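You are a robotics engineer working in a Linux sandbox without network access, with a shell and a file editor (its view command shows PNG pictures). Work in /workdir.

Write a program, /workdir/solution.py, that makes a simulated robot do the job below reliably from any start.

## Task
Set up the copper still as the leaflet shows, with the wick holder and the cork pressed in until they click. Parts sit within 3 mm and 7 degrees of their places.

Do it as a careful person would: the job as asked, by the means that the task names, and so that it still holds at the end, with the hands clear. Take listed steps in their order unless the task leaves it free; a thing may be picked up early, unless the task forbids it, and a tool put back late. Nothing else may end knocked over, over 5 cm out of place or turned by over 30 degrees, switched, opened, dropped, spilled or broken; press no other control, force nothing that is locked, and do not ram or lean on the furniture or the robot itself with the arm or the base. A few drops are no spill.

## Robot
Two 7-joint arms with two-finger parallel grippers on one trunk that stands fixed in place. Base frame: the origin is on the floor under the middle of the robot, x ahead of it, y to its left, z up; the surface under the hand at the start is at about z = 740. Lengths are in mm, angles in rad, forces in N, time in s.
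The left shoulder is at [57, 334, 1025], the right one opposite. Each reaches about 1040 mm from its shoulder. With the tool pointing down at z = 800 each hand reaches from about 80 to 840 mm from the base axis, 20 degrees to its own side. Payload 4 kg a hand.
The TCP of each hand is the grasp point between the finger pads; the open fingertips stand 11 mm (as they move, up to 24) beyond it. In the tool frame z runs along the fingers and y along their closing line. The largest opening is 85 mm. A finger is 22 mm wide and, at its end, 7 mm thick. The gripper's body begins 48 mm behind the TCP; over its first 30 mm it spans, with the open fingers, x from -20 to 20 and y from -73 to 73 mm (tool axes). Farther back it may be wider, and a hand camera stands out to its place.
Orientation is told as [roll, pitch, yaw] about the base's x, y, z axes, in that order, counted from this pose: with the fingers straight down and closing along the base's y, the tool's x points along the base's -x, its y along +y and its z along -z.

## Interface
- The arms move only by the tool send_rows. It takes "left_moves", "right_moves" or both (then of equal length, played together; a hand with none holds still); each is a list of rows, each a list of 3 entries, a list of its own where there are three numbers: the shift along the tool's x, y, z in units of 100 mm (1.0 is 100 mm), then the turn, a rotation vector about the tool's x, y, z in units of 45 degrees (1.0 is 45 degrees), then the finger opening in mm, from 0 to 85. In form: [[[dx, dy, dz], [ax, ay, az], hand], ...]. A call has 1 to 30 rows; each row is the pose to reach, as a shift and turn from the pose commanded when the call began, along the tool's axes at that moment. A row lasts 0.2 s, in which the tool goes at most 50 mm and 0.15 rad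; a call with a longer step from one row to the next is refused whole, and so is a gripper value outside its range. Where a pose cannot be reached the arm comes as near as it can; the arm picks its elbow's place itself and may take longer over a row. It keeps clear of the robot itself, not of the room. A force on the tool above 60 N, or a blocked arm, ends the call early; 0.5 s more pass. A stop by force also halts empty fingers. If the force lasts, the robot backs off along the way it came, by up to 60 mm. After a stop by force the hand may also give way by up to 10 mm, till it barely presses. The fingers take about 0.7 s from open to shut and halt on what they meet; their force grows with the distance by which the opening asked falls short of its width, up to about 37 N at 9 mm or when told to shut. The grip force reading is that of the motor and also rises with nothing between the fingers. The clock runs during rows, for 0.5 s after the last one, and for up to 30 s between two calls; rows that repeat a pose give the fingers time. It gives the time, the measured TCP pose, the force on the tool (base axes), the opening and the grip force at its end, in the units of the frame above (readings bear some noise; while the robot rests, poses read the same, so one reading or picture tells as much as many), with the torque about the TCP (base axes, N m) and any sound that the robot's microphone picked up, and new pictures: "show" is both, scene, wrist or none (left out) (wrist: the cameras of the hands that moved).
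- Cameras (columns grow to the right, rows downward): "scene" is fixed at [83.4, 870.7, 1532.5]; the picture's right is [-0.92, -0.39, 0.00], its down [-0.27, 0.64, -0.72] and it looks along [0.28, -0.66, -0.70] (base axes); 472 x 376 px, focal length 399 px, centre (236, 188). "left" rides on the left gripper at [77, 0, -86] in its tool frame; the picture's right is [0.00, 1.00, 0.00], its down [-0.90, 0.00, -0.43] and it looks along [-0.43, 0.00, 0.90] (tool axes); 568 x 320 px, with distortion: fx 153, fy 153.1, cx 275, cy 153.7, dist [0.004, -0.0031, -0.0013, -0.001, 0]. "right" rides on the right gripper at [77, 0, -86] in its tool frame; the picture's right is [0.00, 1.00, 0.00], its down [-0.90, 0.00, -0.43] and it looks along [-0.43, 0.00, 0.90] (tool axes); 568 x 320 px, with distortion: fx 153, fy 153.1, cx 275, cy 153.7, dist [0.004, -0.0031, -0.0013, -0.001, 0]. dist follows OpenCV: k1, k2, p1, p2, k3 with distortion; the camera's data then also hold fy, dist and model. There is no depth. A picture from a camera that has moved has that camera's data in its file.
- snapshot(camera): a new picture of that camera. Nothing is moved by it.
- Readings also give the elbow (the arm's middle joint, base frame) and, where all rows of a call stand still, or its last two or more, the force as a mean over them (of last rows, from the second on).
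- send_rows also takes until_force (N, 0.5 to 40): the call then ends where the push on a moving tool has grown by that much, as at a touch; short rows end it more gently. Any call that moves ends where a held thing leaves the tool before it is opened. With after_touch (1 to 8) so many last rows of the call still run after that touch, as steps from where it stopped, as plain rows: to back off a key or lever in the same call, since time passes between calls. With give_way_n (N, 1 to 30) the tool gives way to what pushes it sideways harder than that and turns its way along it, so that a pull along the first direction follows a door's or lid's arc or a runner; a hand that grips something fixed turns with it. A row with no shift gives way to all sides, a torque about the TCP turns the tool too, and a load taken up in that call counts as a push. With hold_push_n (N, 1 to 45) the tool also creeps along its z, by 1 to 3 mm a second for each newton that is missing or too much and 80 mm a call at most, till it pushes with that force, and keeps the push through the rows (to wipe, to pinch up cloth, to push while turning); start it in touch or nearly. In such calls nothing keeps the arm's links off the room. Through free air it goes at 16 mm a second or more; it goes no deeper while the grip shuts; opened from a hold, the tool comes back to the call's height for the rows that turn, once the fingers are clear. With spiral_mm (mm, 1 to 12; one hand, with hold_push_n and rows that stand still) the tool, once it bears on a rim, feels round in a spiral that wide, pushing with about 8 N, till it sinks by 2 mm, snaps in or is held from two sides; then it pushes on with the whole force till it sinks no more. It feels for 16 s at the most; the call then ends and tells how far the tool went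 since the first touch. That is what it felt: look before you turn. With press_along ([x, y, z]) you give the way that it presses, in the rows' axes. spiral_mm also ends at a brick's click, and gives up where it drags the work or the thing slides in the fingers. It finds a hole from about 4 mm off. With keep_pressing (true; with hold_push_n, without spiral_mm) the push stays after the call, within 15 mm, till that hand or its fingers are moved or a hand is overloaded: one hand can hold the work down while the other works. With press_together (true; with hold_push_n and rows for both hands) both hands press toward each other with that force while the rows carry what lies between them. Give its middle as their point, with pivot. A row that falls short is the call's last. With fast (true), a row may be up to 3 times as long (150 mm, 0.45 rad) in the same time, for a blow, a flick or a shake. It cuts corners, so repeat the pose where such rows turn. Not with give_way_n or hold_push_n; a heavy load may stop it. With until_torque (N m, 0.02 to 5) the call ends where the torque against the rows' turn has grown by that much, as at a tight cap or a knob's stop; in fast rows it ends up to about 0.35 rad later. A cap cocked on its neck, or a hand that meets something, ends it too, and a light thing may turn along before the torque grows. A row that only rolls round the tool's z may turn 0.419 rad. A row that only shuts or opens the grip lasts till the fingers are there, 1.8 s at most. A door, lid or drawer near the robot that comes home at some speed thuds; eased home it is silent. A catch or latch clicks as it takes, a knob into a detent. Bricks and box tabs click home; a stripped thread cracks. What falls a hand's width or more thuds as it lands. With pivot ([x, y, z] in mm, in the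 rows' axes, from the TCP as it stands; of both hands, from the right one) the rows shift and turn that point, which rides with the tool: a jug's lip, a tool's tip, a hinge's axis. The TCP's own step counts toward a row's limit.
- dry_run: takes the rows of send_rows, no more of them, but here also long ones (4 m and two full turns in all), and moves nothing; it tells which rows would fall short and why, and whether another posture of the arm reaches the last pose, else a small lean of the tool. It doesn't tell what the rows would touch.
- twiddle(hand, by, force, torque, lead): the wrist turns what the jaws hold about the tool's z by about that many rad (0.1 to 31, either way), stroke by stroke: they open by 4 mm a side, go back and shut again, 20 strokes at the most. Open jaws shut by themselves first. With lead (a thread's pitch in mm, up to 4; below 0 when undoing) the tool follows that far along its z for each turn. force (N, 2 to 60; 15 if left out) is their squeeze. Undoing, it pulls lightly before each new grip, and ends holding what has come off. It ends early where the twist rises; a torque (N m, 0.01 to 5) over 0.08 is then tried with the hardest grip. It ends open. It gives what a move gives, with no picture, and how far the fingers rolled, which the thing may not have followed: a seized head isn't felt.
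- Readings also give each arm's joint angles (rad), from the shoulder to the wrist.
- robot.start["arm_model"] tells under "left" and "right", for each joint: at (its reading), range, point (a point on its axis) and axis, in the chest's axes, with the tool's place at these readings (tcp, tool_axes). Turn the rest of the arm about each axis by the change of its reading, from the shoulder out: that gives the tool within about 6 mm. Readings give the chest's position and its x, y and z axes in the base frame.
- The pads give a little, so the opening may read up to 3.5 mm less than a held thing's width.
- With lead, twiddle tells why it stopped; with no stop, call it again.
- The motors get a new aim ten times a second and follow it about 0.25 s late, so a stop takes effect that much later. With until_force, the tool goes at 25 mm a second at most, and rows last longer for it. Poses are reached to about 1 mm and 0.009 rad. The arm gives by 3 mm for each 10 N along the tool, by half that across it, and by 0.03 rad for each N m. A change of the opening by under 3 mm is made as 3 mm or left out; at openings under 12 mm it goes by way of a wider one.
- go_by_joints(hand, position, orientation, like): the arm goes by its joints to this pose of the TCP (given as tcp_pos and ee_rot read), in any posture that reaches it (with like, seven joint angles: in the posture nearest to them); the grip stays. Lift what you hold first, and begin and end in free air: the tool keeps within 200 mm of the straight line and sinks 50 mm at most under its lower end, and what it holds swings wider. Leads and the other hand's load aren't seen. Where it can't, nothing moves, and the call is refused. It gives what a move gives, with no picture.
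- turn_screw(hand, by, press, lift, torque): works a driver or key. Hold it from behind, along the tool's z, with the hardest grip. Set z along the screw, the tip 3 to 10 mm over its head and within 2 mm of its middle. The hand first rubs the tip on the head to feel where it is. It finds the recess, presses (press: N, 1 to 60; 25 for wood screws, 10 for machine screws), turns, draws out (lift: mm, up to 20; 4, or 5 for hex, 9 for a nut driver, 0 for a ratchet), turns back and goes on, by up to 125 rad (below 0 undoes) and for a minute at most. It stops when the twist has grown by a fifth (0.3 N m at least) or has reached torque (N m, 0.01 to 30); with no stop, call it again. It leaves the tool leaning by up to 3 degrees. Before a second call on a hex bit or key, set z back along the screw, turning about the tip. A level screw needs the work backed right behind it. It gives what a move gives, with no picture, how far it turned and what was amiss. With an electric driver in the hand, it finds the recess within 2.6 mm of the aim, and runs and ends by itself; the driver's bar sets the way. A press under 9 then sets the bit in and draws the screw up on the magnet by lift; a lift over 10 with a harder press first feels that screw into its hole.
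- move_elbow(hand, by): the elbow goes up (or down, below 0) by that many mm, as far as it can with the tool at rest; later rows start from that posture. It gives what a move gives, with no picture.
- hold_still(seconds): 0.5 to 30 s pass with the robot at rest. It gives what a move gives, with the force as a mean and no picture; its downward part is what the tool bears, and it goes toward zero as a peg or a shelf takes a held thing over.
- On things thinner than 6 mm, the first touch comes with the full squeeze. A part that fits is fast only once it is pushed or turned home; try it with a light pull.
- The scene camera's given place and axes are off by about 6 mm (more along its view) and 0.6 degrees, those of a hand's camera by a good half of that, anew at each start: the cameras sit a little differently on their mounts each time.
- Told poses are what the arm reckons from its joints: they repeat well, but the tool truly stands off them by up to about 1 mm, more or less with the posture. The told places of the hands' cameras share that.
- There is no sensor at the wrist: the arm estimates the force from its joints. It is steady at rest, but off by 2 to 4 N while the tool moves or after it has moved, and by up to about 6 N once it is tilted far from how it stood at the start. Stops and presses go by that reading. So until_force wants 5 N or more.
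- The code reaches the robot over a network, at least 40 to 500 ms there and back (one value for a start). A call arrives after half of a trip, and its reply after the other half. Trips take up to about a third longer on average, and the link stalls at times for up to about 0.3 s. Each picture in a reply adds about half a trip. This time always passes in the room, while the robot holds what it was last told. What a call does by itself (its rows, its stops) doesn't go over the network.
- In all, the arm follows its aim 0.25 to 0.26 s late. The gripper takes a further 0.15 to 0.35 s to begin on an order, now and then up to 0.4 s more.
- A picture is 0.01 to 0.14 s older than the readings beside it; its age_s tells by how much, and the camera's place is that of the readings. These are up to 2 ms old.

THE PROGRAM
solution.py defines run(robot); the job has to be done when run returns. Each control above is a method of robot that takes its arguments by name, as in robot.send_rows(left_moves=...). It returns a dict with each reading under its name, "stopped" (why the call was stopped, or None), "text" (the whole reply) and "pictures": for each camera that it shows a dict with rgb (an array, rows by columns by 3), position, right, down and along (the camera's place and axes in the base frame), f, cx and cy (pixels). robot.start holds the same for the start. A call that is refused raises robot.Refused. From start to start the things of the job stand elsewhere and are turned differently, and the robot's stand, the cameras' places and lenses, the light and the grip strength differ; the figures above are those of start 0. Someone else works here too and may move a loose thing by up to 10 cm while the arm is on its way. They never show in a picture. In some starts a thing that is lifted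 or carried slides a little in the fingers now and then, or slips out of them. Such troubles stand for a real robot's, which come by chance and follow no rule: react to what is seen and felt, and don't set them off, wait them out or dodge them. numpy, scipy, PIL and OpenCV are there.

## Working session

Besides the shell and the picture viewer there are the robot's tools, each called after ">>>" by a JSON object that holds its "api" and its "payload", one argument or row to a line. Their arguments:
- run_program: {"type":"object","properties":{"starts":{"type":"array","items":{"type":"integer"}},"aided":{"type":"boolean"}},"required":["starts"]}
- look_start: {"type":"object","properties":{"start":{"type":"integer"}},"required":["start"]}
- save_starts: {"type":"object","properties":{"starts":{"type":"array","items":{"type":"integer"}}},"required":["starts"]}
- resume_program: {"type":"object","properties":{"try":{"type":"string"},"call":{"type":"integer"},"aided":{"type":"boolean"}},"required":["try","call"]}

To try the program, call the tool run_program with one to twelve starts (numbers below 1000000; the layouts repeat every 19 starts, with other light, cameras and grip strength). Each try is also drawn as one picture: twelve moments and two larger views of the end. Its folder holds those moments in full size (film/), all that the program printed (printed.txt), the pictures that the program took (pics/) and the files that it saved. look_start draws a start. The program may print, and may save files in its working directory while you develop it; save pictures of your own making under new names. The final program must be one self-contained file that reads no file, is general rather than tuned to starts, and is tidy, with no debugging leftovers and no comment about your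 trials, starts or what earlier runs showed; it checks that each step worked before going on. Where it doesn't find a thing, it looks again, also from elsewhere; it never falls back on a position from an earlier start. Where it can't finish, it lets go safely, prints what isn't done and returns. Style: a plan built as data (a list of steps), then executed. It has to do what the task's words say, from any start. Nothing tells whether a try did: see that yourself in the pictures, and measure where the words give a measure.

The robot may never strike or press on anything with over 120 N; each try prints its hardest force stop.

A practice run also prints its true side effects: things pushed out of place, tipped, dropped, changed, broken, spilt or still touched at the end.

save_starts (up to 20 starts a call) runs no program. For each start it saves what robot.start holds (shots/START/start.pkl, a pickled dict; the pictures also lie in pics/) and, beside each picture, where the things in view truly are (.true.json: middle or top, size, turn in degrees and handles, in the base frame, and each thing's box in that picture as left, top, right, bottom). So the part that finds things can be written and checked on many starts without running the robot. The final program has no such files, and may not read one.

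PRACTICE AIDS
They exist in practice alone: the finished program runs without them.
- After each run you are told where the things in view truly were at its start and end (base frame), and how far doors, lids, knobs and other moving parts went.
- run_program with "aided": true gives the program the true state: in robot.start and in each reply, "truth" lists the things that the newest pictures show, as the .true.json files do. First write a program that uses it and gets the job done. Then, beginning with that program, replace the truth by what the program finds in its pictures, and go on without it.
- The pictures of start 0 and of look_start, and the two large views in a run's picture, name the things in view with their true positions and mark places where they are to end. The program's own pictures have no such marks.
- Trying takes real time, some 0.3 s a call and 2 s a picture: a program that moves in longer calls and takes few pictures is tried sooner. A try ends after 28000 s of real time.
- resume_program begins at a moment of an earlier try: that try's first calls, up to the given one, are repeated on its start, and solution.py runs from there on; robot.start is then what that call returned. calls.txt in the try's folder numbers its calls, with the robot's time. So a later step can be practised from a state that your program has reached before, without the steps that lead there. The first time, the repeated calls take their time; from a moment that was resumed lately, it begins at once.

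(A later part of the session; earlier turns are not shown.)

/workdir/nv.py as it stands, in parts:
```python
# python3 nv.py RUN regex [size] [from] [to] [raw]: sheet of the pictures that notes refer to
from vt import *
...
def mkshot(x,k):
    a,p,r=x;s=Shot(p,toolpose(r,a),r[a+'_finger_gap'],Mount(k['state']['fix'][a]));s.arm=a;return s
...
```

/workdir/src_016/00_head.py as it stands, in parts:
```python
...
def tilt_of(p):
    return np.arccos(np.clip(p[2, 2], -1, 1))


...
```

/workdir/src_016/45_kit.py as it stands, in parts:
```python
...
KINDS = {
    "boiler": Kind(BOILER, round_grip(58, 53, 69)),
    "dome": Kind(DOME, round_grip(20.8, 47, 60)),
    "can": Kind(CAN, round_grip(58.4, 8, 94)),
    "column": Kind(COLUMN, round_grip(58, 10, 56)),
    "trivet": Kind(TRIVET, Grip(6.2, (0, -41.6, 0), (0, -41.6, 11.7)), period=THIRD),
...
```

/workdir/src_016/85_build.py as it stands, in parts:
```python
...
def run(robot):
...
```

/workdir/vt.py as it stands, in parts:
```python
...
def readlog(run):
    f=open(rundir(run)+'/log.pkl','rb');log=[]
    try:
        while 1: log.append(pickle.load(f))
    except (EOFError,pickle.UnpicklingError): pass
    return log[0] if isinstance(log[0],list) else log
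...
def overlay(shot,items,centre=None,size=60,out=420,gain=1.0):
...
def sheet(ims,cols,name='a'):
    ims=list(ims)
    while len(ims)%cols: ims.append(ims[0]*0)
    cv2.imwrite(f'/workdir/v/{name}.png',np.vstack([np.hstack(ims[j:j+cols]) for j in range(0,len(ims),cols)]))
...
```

View /workdir/v/a.png

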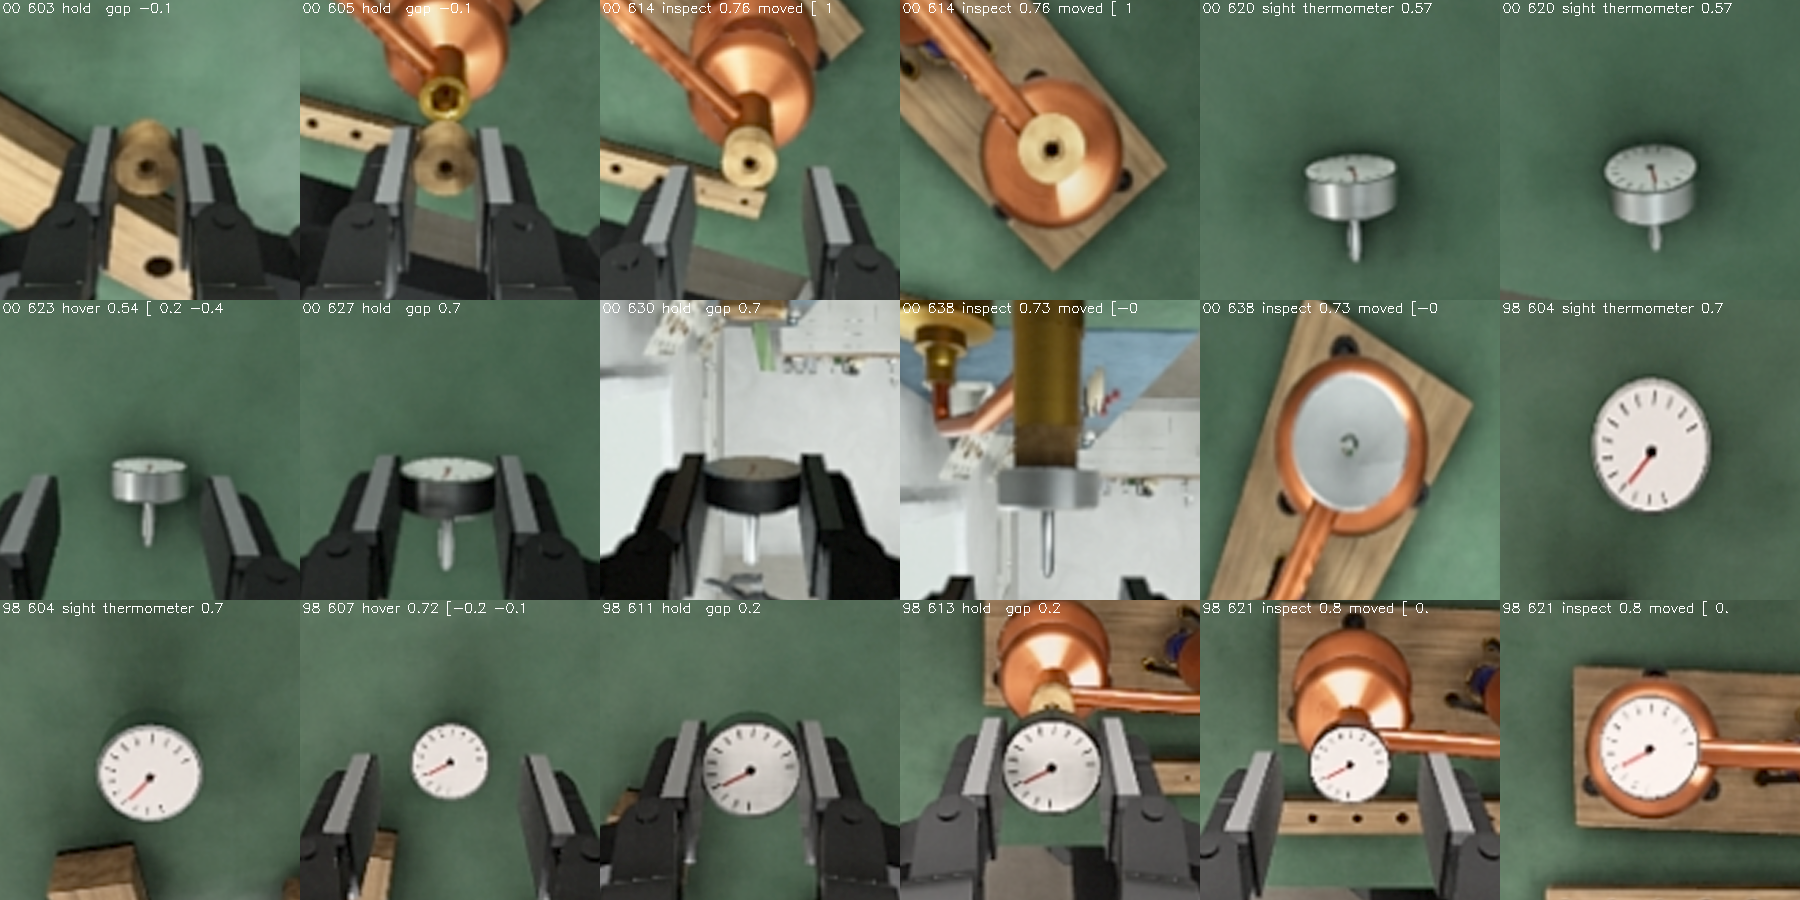

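```bash
cd /workdir && python3 nv.py 016_start100 'inspect|hold|hover|sight thermo' 90 615 700; cat src/20_models.py; python3 - <<'EOF'
from vt import *
for n,k in KINDS.items(): print(n,[round(np.degrees(tilt_of(r))) for r in k.rests],[round(np.degrees(tilt_of(r))) for r in k.usual])
EOF
```

```text
7


# ---------------------------------------------------------------- the kit, as measured

def turned(*rows):
    return Shape(Lathe(list(rows)))


def thirds(radius, x=0.0, z=0.0):
    return [np.array([x + radius * np.cos(a), radius * np.sin(a), z]) for a in np.radians([90, 210, 330])]


def collar(outer, inner, low, high, material, origin=(0, 0, 0), chamfer=0.0):
    bore = [(inner + chamfer, high, material), (inner, high - chamfer, HOLE)] if chamfer else [(inner, high, material)]
    return Lathe([(outer, low, material), (outer, high, material), *bore, (inner, low, HOLE)], origin)


def drilled(x, radius, z):
    return Lathe([(radius + 1, z + 0.1, WOOD), (radius, z + 0.1, HOLE), (0, z + 0.1, HOLE)], (x, 0, 0))


def joined(*placed):
    """One shape out of pairs of a shape and where its origin lies."""
    return Shape(*[replace(lathe, origin=np.add(lathe.origin, at)) for shape, at in placed for lathe in shape.lathes],
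                 *[Block(np.add(block.low, at), np.add(block.high, at), block.material)
                   for shape, at in placed for block in shape.blocks])


BOILER_X, COOLER_X = -62.0, 72.0
BOARD = Shape(
    Block((-134.2, -69.35, 0), (134.2, 69.35, 17.7), WOOD),
    collar(25.7, 23.4, 18, 21.5, BRASS, (BOILER_X, 0, 0)),
    collar(20.8, 18.4, 18, 21.5, BRASS, (COOLER_X, 0, 0)),
    *[collar(9, 5, 18, 32, BRASS, at, 1.5) for at in thirds(52, BOILER_X)],
    *[collar(8.2, 4.6, 18, 26, BRASS, at, 1.5) for at in thirds(38, COOLER_X)])
LEG_RACK = Shape(Block((-66.5, -17, 0), (253.5, 17, 26), WOOD),
                 *[drilled(x, r, 26) for x, r in ((93, 6.6), (140, 6.6), (187, 2.6), (234, 4.8))])
PIPE_RACK = Shape(Block((-89.3, -26, 0), (155, 26, 30.5), WOOD), drilled(127, 4.5, 30.5),
                  Lathe([(10, 30.5, WOOD), (10, 54, WOOD)], (-67, 0, 0), exact=False))
LEAFLET = Shape(Block((0, -210, -220), (302, 210, 0), STEEL))
LEAFLET_FOOT = Shape(Block((0, -210, -1), (110, 210, 0), STEEL))
LEAFLET_REST = pose((0, 0, 10), turn([0, -1.04, 0]))

LAMP = turned((0, 0, BRASS), (22, 0, BRASS), (22, 13, BRASS), (20.5, 16, BRASS), (10.2, 19, BRASS),
              (10.2, 27, BRASS), (7, 27, HOLE), (7, 18, HOLE), (0, 18, HOLE))
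FLASK = turned((0, 0, BLUE), (17, 0, BLUE), (17, 32, BLUE), (15, 36, BLUE), (9, 42, BLUE), (9, 50, BLUE),
               (5.4, 50, HOLE), (5.4, 30, HOLE), (0, 30, HOLE))
WICK = turned((0, 0, BRASS), (5.3, 0, BRASS), (6.3, 1, BRASS), (6.3, 8, BRASS), (9, 8, BRASS), (9, 18, BRASS),
              (3.9, 18, STEEL), (3.9, 25, STEEL), (0, 25, STEEL))
FUNNEL = turned((0, 0, STEEL), (4, 0, STEEL), (4, 12, STEEL), (8, 12, STEEL), (17, 24, STEEL), (17, 33, STEEL),
                (15, 33, STEEL), (15, 26, STEEL), (9, 17, STEEL), (0, 13, STEEL))
LEG = turned((0, 0, IRON), (4.5, 0, IRON), (4.5, 12, IRON), (7.4, 12, IRON), (7.4, 52, IRON), (4.5, 52, IRON),
             (4.5, 62.8, IRON), (3.3, 64, IRON), (0, 64, IRON))
TRIVET = Shape(collar(44.7, 40, 0, 11.7, IRON), *[collar(9.5, 5.4, 0, 11.7, IRON, at) for at in thirds(52)])
TRIPOD = Shape(
    Lathe([(20.2, 81, IRON), (28.2, 81, IRON), (28.2, 92, IRON), (20.2, 92, IRON), (20.2, 81, IRON)]),
    *[rod(a, b, 3.8, IRON) for foot, knee, hip in zip(thirds(38), thirds(38, z=20), thirds(27, z=83))
      for a, b in ((foot, knee), (knee, hip))])
BOILER = turned((0, 0, COPPER), (38, 0, COPPER), (38, 7, COPPER), (43.5, 7, COPPER), (46.6, 15, COPPER),
                (48.5, 23, COPPER), (49, 31, COPPER), (45.2, 39, COPPER), (39.3, 46, COPPER), (29, 53, BRASS),
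                (29, 69, BRASS), (27, 69, BRASS), (26.8, 55.2, BRASS), (22.9, 55.2, COPPER), (0, 55, COPPER))
CAN = turned((0, 0, COPPER), (20, 0, COPPER), (20, 8, COPPER), (29.3, 8, COPPER), (29.3, 86, BRASS),
             (29.3, 94, BRASS), (26.9, 94, COPPER), (26.9, 10, COPPER), (0, 10, COPPER))
SIEVE = turned((0, 0, STEEL), (25.3, 0, STEEL), (25.3, 4, STEEL), (6, 4, STEEL), (6, 17, STEEL), (0, 17, STEEL))
COIL = Shape(
    Lathe([(0, 0, BRASS), (3.5, 0, BRASS), (3.5, 22.5, BRASS), (10.5, 22.5, BRASS), (10.5, 25.5, BRASS), (0, 25.5, BRASS)]),
    Lathe([(0, 29, COPPER), (20.5, 32, COPPER), (20.5, 89, COPPER), (8, 92, COPPER)], exact=False),
    Lathe([(8.9, 92, BRASS), (8.9, 126, BRASS), (6, 126, HOLE), (6, 116, HOLE), (0, 116, HOLE)]))
COLUMN = turned((19.6, 0, BRASS), (25.5, 0, BRASS), (25.5, 10, BRASS), (29, 10, COPPER), (29, 56, COPPER),
                (27, 56, COPPER), (27, 18, COPPER), (19.6, 18, HOLE), (19.6, 0, HOLE))
LID = turned((9.4, 0, BRASS), (25.5, 0, BRASS), (25.5, 6, BRASS), (29.5, 6, BRASS), (29.5, 8.5, BRASS),
             (13.8, 8.5, BRASS), (13.8, 19.5, BRASS), (9.4, 19.5, HOLE), (9.4, 0, HOLE))
BASKET = turned((0, 0, STEEL), (23.5, 0, HOLE), (22.8, 25, PURPLE), (5.8, 25, HOLE), (5.8, 46, STEEL), (0, 46, STEEL))
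DOME = turned((0, 0, BRASS), (25.5, 0, BRASS), (25.5, 10, BRASS), (29, 10, COPPER), (33.1, 18, COPPER),
              (35, 24, COPPER), (32.3, 30, COPPER), (28, 36, COPPER), (10.4, 46.9, BRASS), (10.4, 60, BRASS),
              (6.6, 60, HOLE), (6.6, 48, HOLE), (0, 48, HOLE))
PIPE_RUN = [(-58, 0, 41.5), (-7.3, 0, 48.8), (57.5, 0, 43.4), (67, 0, 35.2), (67, 0, 18)]
PIPE_HEAD = Shape(
    Lathe([(0, 22, BRASS), (5.5, 22, BRASS), (5.5, 32, BRASS), (10.2, 32, BRASS), (10.2, 58, BRASS),
           (6.3, 58, HOLE), (6.3, 49, HOLE), (0, 49, HOLE)], (-67, 0, 0)))
PIPE = Shape(
    *PIPE_HEAD.lathes,
    *[rod(a, b, 5, COPPER) for a, b in zip(PIPE_RUN, PIPE_RUN[1:])],
    Lathe([(0, 0, BRASS), (4.2, 0, BRASS), (4.2, 9, BRASS), (8.5, 9, BRASS), (8.5, 18, BRASS), (0, 18, BRASS)], (67, 0, 0)))
CORK = turned((0, 0, WOOD), (5.2, 0, WOOD), (6.2, 1, WOOD), (6.2, 9, WOOD), (9.4, 9, WOOD), (9.4, 22, WOOD),
              (3.8, 22, WOOD), (2.5, 20.5, HOLE), (0, 20.5, HOLE))
THERMOMETER = turned((0, 0, STEEL), (2, 0, STEEL), (2, 22, STEEL), (14.7, 22, STEEL), (14.7, 32, WHITE), (0, 32, WHITE))
boiler [0, 52, 78, 118, 180] [0]
dome [0, 68, 126, 180] [0]
can [0, 90, 180] [0]
column [0, 90, 180] [0]
trivet [0, 180] [0]
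tripod [0, 180] [0]
basket [0, 92, 128, 180] [0]
flask [0, 90, 180] [0]
lid [0, 90, 180] [0]
lamp [0, 90, 134, 180] [0]
sieve [0, 90, 146, 180] [0]
coil [0, 90, 180] [0, 90]
funnel [0, 62, 180] [0, 62]
thermometer [0, 60, 90, 180] [0, 60, 90]
wick holder [0, 90, 126, 180] [0, 90]
cork [0, 90, 180] [0, 90]
first leg [0, 90, 180] [0]
second leg [0, 90, 180] [0]
third leg [0, 90, 180] [0]
pipe [0, 180] [0]
```

View /workdir/v/a.png

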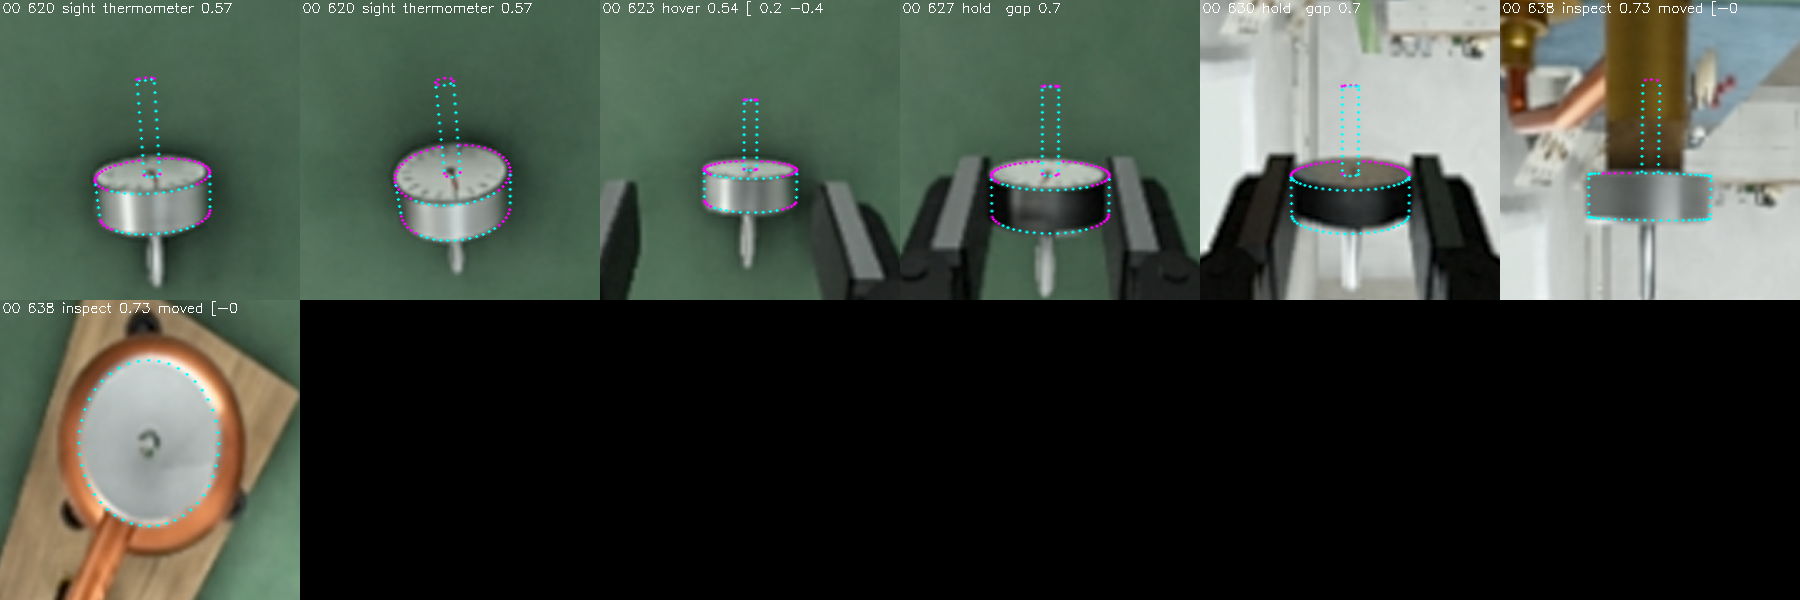

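```bash
cd /workdir && cat t54.py; for r in runs/01[0-6]*; do [ -f $r/notes.txt ] && echo -n "$(basename $r): " && grep -c STEP $r/notes.txt | tr '\n' ' ' && grep -E "slipped out|has been moved|^[0-9]+ slid|hold slid" $r/notes.txt | cut -c1-40 | tr '\n' ';'; echo; done
```

```text
from vt import *
for run in sys.argv[1:]:
 for d in sorted(glob.glob(f'runs/{run}_*')):
  log=readlog(d[5:]);n=0;step='';last=None;pick=None
  for name,k,r in log:
    if name=='note':
        if k['what']=='STEP': step=k['line'].split(' ',2)[2]
        if k['what']=='gripped' or k['line'].split()[1:3]==['hold','gripped']: pick=last
        continue
    n+=name!='start'
    if 'left the tool' in (r.get('stopped') or '') or 'thud' in str(r.get('heard')):
        h='left' if 'left_moves' in k or k.get('hand')=='left' else 'right'
        print(d[5:],n,step,name,(r['stopped'] or '')[8:70],r.get('heard'),'from pick',np.round(np.subtract(r[h+'_tcp_pos'],pick[h+'_tcp_pos'])) if pick else '','z',round(r[h+'_tcp_pos'][2]),'dt',round(r['t']-pick['t'],1) if pick else '')
    if name!='snapshot': last=r

















012_start5: 5 174 TROUBLE the first leg has been moved;
012_start9: 1 
013_start14: 12 146 slid;
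013_start18: 13 107 slid;
013_start20: 13 216 slid;385 TROUBLE the coil slipped out of the ;
013_start21: 1 84 slid;101 slid;
013_start5: 14 108 slid;251 slid;347 slid;368 slid;375 slid;
013_start9: 1 87 slid;102 slid;
014_start1016: 4 160 slid;
014_start1035: 5 
014_start1054: 5 219 slid;
014_start1073: 4 
014_start14: 20 386 slid;389 slid;504 slid;
014_start18: 20 465 slid;564 slid;
014_start5: 20 287 slid;332 slid;356 slid;
015_start1035: 14 333 TROUBLE the boiler slipped out of th;389 hold slid gap -1.3;448 hold slid gap -0.6;452 hold slid gap -0.1;471 hold slid gap -0.1;520 TROUBLE the column slipped out of th;
015_start19: 3 155 TROUBLE the wick holder slipped out ;
015_start20: 20 128 hold slid gap -0.6;420 hold slid gap -0.6;423 hold slid gap -0.6;
015_start22: 3 
015_start27: 8 255 hold slid gap -2.2;
015_start30: 17 431 hold slid gap -0.2;
015_start32: 3 
015_start34: 3 106 TROUBLE the flask has been moved;239 hold slid gap -0.3;
016_start100: 20 138 TROUBLE the wick holder slipped out ;352 hold slid gap -0.8;400 TROUBLE the sieve has been moved;
016_start102: 20 116 TROUBLE the flask has been moved;452 hold slid gap 0.2;454 hold slid gap 0.2;466 hold slid gap -0.2;484 hold slid gap -0.2;487 hold slid gap -0.2;514 hold slid gap -0.8;
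016_start105: 13 180 TROUBLE the wick holder slipped out ;500 hold slid gap -0.4;521 hold slid gap -0.2;525 hold slid gap -0.6;532 hold slid gap -0.2;534 hold slid gap -0.2;
016_start106: 20 548 TROUBLE the lid has been moved;
016_start108: 9 291 TROUBLE the funnel has been moved;314 hold slid gap -0.4;344 hold slid gap -0.4;486 TROUBLE the tripod slipped out of th;
016_start110: 17 431 hold slid gap -0.6;434 hold slid gap -0.6;462 hold slid gap -0.6;466 hold slid gap -0.6;478 hold slid gap -0.6;524 hold slid gap 0.1;535 hold slid gap 0.1;537 hold slid gap 0.1;658 TROUBLE the dome slipped out of the ;
016_start95: 6 250 TROUBLE the second leg slipped out o;
016_start98: 20 
```

```bash
cd /workdir && python3 nv.py 016_start110,016_start108,016_start105,016_start106 'hover|sight dome|sight wick|sight funnel' 130 0 900 | tail -1; python3 - <<'EOF'
from nv import *
ims=[]
def show(run,calls,pt,size,items=()):
    log=readlog(run);n=0;st=None
    for name,k,r in log:
        if name=='note':
            st=k['state'] or st;continue
        n+=name!='start'
        if n in calls:
            for a,p in r.get('pictures',{}).items():
                s=mkshot((a,p,r),{'state':st});im=overlay(s,items,pt,size,300);cv2.putText(im,f'{run[-3:]} {n}',(2,12),0,.45,(255,255,255));ims.append(im)
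show('016_start110',range(660,690),(748,-133,766),110)
show('016_start108',range(487,500),(543,-230,762),130)
sheet(ims[:24],6)
EOF
```

```text
146
```

View /workdir/v/a.png

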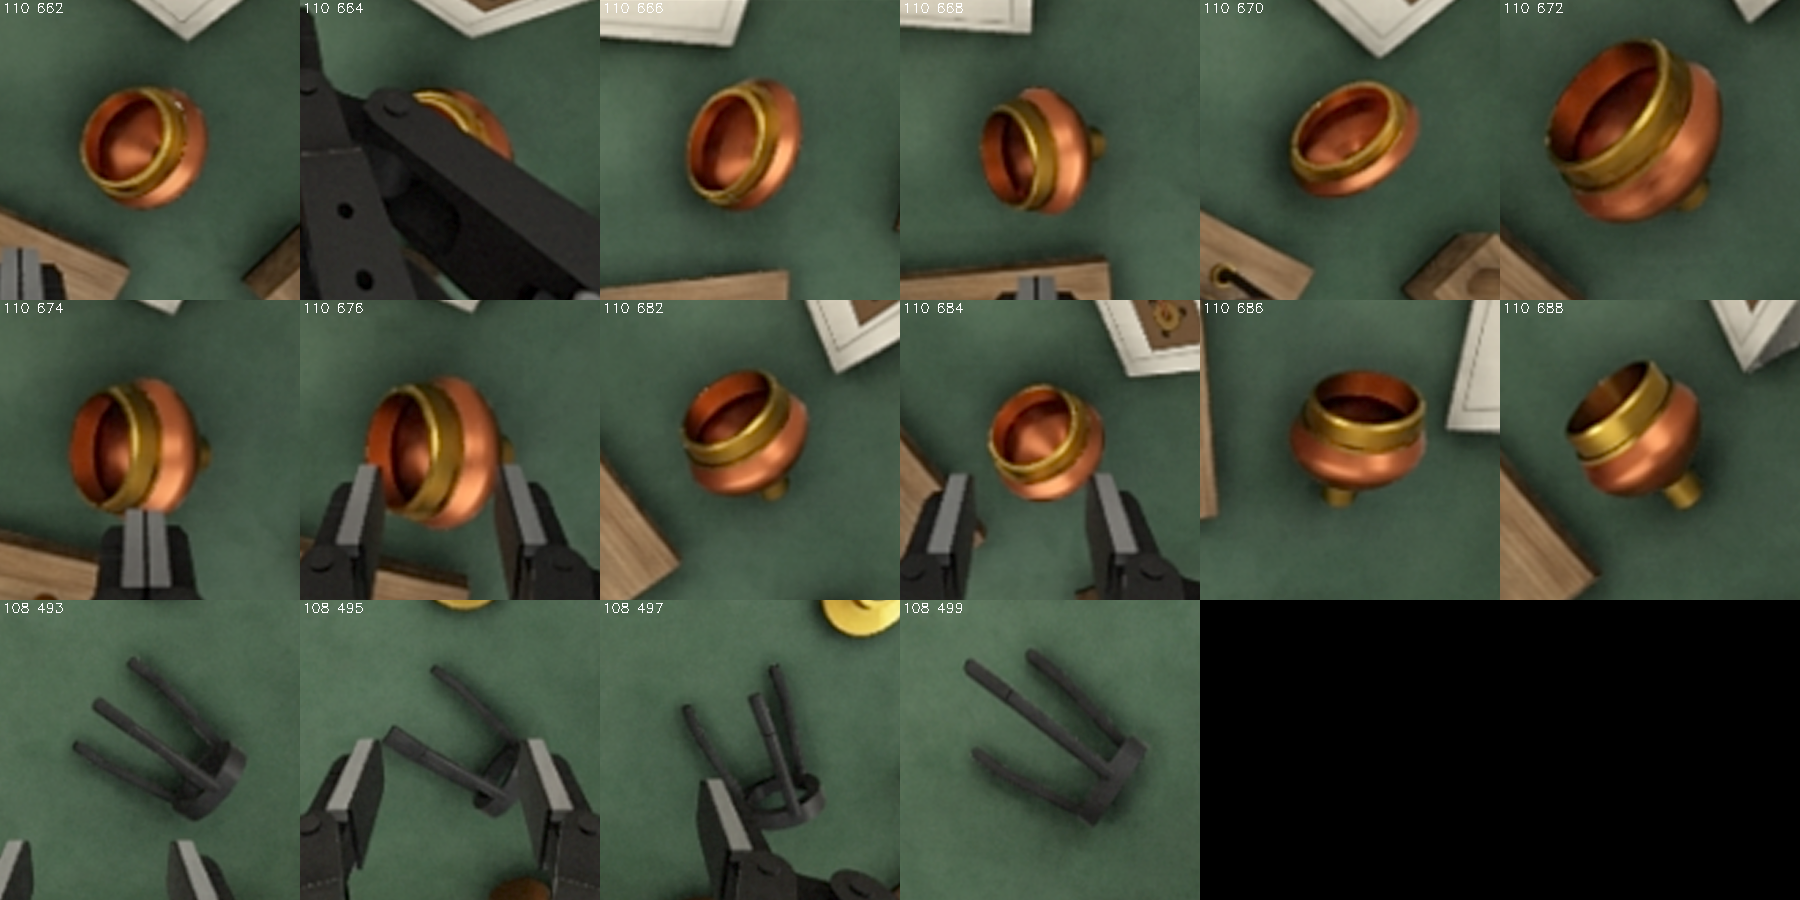

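```bash
cd /workdir && python3 t54.py 013 014 015 016; python3 ns.py 016_start105 016_start106 016_start110 016_start102| grep -E "==|wick|coil|thermo|cork"
```

```text
013_start20 385 coil send_rows in row 9 (left hand): the held thing left the tool; the comman None from pick [-112. -375.  261.] z 1043 dt 13.1
013_start20 386 coil send_rows  thud from pick [-267.   62.  288.] z 1069 dt 16.2
015_start1035 333 boiler send_rows in row 6 (left hand): the held thing left the tool; the comman thud from pick [-11. -45. 108.] z 922 dt 3.5
015_start1035 520 column send_rows in row 4 (right hand): the held thing left the tool; the comma thud from pick [  0. -13. 117.] z 906 dt 3.5
015_start1035 521 column send_rows  thud from pick [  0. -14. 127.] z 916 dt 4.3
015_start19 156 wick holder send_rows in row 4 (right hand): the held thing left the tool; the comma None from pick [ 154. -145.   47.] z 817 dt 28.1
016_start100 138 wick holder send_rows in row 11 (left hand): the held thing left the tool; the comma None from pick [ 21. 140.  71.] z 840 dt 4.6
016_start105 180 wick holder send_rows in row 3 (left hand): the held thing left the tool; the comman None from pick [-1.  0. 30.] z 805 dt 1.4
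016_start108 486 tripod send_rows in row 5 (left hand): the held thing left the tool; the comman None from pick [  0.   0. 159.] z 994 dt 3.4
016_start110 658 dome send_rows in row 4 (right hand): the held thing left the tool; the comma None from pick [ 0. -0. 46.] z 859 dt 1.5
016_start95 251 second leg send_rows in row 3 (right hand): the held thing left the tool; the comma None from pick [ 0.  0. 62.] z 866 dt 2.5
== 016_start105 <76 END survey cpu 25>
124 wick h: RELAY r[18 18] ins[0.2 0.1]0.0 <148 TROUBLE the wick holder lies otherwise than it seemed> RELAY r[33 57] ins[0.4 0.8]-0.1 l[0 0] <180 TROUBLE the wick holder slipped out of the fingers> <190 seek wick holder 0.62 [568.4 204.2 757.9] 126.0> RELAY l[26 10] ins[0.7 -0.0]0.2 RELAY r[47 43] ins[-0.0 0.5]-0.5 l[0 0] ins[0.8 0.1]6.3 push[0.9 0.1 5.9] wiggle[1.2 -0.1 4.6] push20[2.3 -0.8 -4.4] SNAP q0.69 off[0.5 -0.5 -0.6] t0.9
483 coil: RELAY r[10 10] <500 slip 0.01 [4.0 0.0 -0.0] 0.0> ins[0.0 -0.2]-4.0 r[47 43] <521 slip 0.36 [55.1 0.0 13.6] -28.0> <525 slip 0.08 [-0.0 -0.0 -8.0] 0.0> ins[-0.2 0.5]-4.3 <529 TROUBLE the coil does not go in> <530 TROUBLE put back> <532 slip 1.59 [113.5 -0.0 84.1] -73.0> <532 TROUBLE the right arm finds no free way> <532 TROUBLE put back> <534 slip 0.1 [-4.8 0.0 -1.5] 0.0> ins[-0.4 0.3]-4.9 <545 TROUBLE the can is no longer in its place> <547 TROUBLE the can is no longer in its place> <552 TROUBLE the can is no longer in its place> <554 TROUBLE the can is no longer in its place> <556 TROUBLE the can is no longer in its place> <561 TROUBLE the can is no longer in its place> <563 TROUBLE the can is no longer in its place> <565 TROUBLE the can is no longer in its place> <571 TROUBLE the can is no longer in its place> <575 END fitted 12 cpu 127 t 1096.2>
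== 016_start106 <79 END survey cpu 24>
130 wick h: RELAY l[23 7] ins[0.5 -0.1]-0.1 RELAY l[33 57] ins[1.0 0.1]0.1 l[0 0] ins[0.5 -0.4]7.1 push[0.6 -0.4 6.4] wiggle[0.7 -0.6 5.5] spiral[2.5 -0.6 3.5] push20[3.4 -1.0 3.1] q0.51 off[-0.4 1.6 -0.3] t0.3 press 2.5 0.5  q0.46 off[-0.4 3.5 -0.5] t0.2 <202 TROUBLE the wick holder does not click> <207 TROUBLE the wick holder got out of place> <219 seek wick holder 0.57 [554.1 317.1 749.0] 90.0> RELAY l[0 4] ins[0.2 -0.6]0.3 RELAY l[33 57] ins[0.1 0.8]0.7 l[0 0] ins[0.6 -0.2]6.1 push[0.4 -0.1 5.7] wiggle[0.6 -0.2 4.5] push20[1.0 -0.2 -0.3] SNAP q0.59 off[0.2 0.7 0.3] t0.5
489 coil: r[21 72] ins[0.4 -0.3]0.3 q0.72 off[0.4 0.6 -1.9] t0.7
657 cork: RELAY r[47 43] ins[0.6 0.3]0.2 l[0 0] ins[0.2 -0.0]1.1 push20[0.4 -0.1 -2.5] SNAP q0.63 off[0.2 1.2 -0.6] t0.4
707 thermo: r[14 14] ins[-0.0 -0.5]0.4 q0.79 off[-0.2 4.3 -1.2] t1.9 <735 END fitted 20 cpu 137 t 1424.8>
== 016_start110 <80 END survey cpu 35>
127 wick h: RELAY l[47 43] ins[-0.5 0.0]-0.3 l[0 0] ins[-0.0 -0.3]7.0 push[0.4 -0.4 5.9] wiggle[0.6 -0.7 4.5] push20[1.2 -1.5 -4.0] SNAP q0.66 off[0.2 0.2 -0.4] t0.3
392 coil: RELAY r[21 15] ins[-0.1 0.2]-1.1 l[33 57] <431 slip 0.26 [23.2 0.0 2.3] -11.0> <434 slip 0.01 [13.7 0.0 -2.8] 0.0> ins[-0.1 -0.7]21.8 push[-0.2 -0.3 21.7] wiggle[0.1 -1.2 21.6] spiral[0.5 -0.0 19.1] <441 TROUBLE the coil does not go in> <443 TROUBLE put back> ins[-0.2 -0.0]-4.9 l[47 43] <462 slip 0.33 [14.0 0.0 0.0] 0.0> <466 slip 0.05 [4.0 0.0 -8.1] 0.0> ins[-0.2 0.2]13.8 push[-0.3 0.1 13.3] wiggle[0.8 0.9 11.9] spiral[5.1 -0.5 10.1] <473 TROUBLE the coil does not go in> <475 TROUBLE put back> <478 slip 0.36 [44.2 0.0 8.6] -22.0> ins[0.5 -0.5]9.1 <495 TROUBLE the coil got out of place> <507 seek coil 0.58 [399.6 489.5 760.5] 90.0> r[33 57] <524 slip 0.65 [15.3 0.0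 1.0] -7.0> ins[1.0 -0.1]25.4 push[1.0 -0.6 25.2] wiggle[0.2 0.6 25.0] spiral[-0.4 1.9 23.1] <531 TROUBLE the coil does not go in> <533 TROUBLE put back> <535 slip 0.05 [13.9 -0.0 -1.8] 0.0> <537 slip 0.15 [-27.1 0.0 3.1] 13.0> ins[0.3 0.0]-3.5 l[18 72] ins[0.5 0.5]0.4 q0.73 off[0.6 -1.0 -1.8] t0.9
== 016_start102 <82 END survey cpu 22>
148 wick h: RELAY r[15 0] ins[0.2 -0.0]-0.0 RELAY l[47 43] ins[0.4 -0.5]-0.3 r[0 0] ins[0.6 -0.3]6.7 push[0.4 -0.3 4.6] push20[0.8 -0.3 0.3] SNAP q0.63 off[0.5 0.4 -0.1] t0.4
435 coil: l[33 57] <452 slip 0.88 [15.3 0.0 1.0] -7.0> <454 slip 0.26 [4.0 0.0 -0.5] 0.0> ins[0.4 0.2]77.4 push[-0.5 0.2 70.5] wiggle[0.9 -0.2 24.8] spiral[0.9 0.1 22.3] <461 TROUBLE the coil does not go in> <463 TROUBLE put back> <466 slip 0.29 [-23.2 0.0 2.3] 11.0> ins[0.3 -0.1]-3.4 l[33 57] <484 slip 0.78 [15.3 0.0 1.0] -7.0> <487 slip 0.02 [6.9 0.0 -0.9] 0.0> ins[0.3 -0.3]0.2 q0.61 off[0.7 -0.8 -0.5] t0.3
622 cork: l[0 0] ins[0.1 -0.3]1.6 push20[0.3 0.0 -0.5] SNAP q0.7  off[-0.6 -0.6 -0.3] t0.6
648 thermo: l[14 14] ins[-0.0 0.2]0.2 q0.76 off[1.2 -0.5 -0.0] t2.4 <673 END fitted 20 cpu 122 t 1393.9>
```

```bash
cd /workdir && python3 nv.py 016_start108 'inspect|hold|hover|sight wick' 70 132 216 raw; cp v/a.png v/b.png; python3 nv.py 016_start106 'inspect|hold|hover|sight wick' 70 130 203 raw
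```

```text
26
21
```

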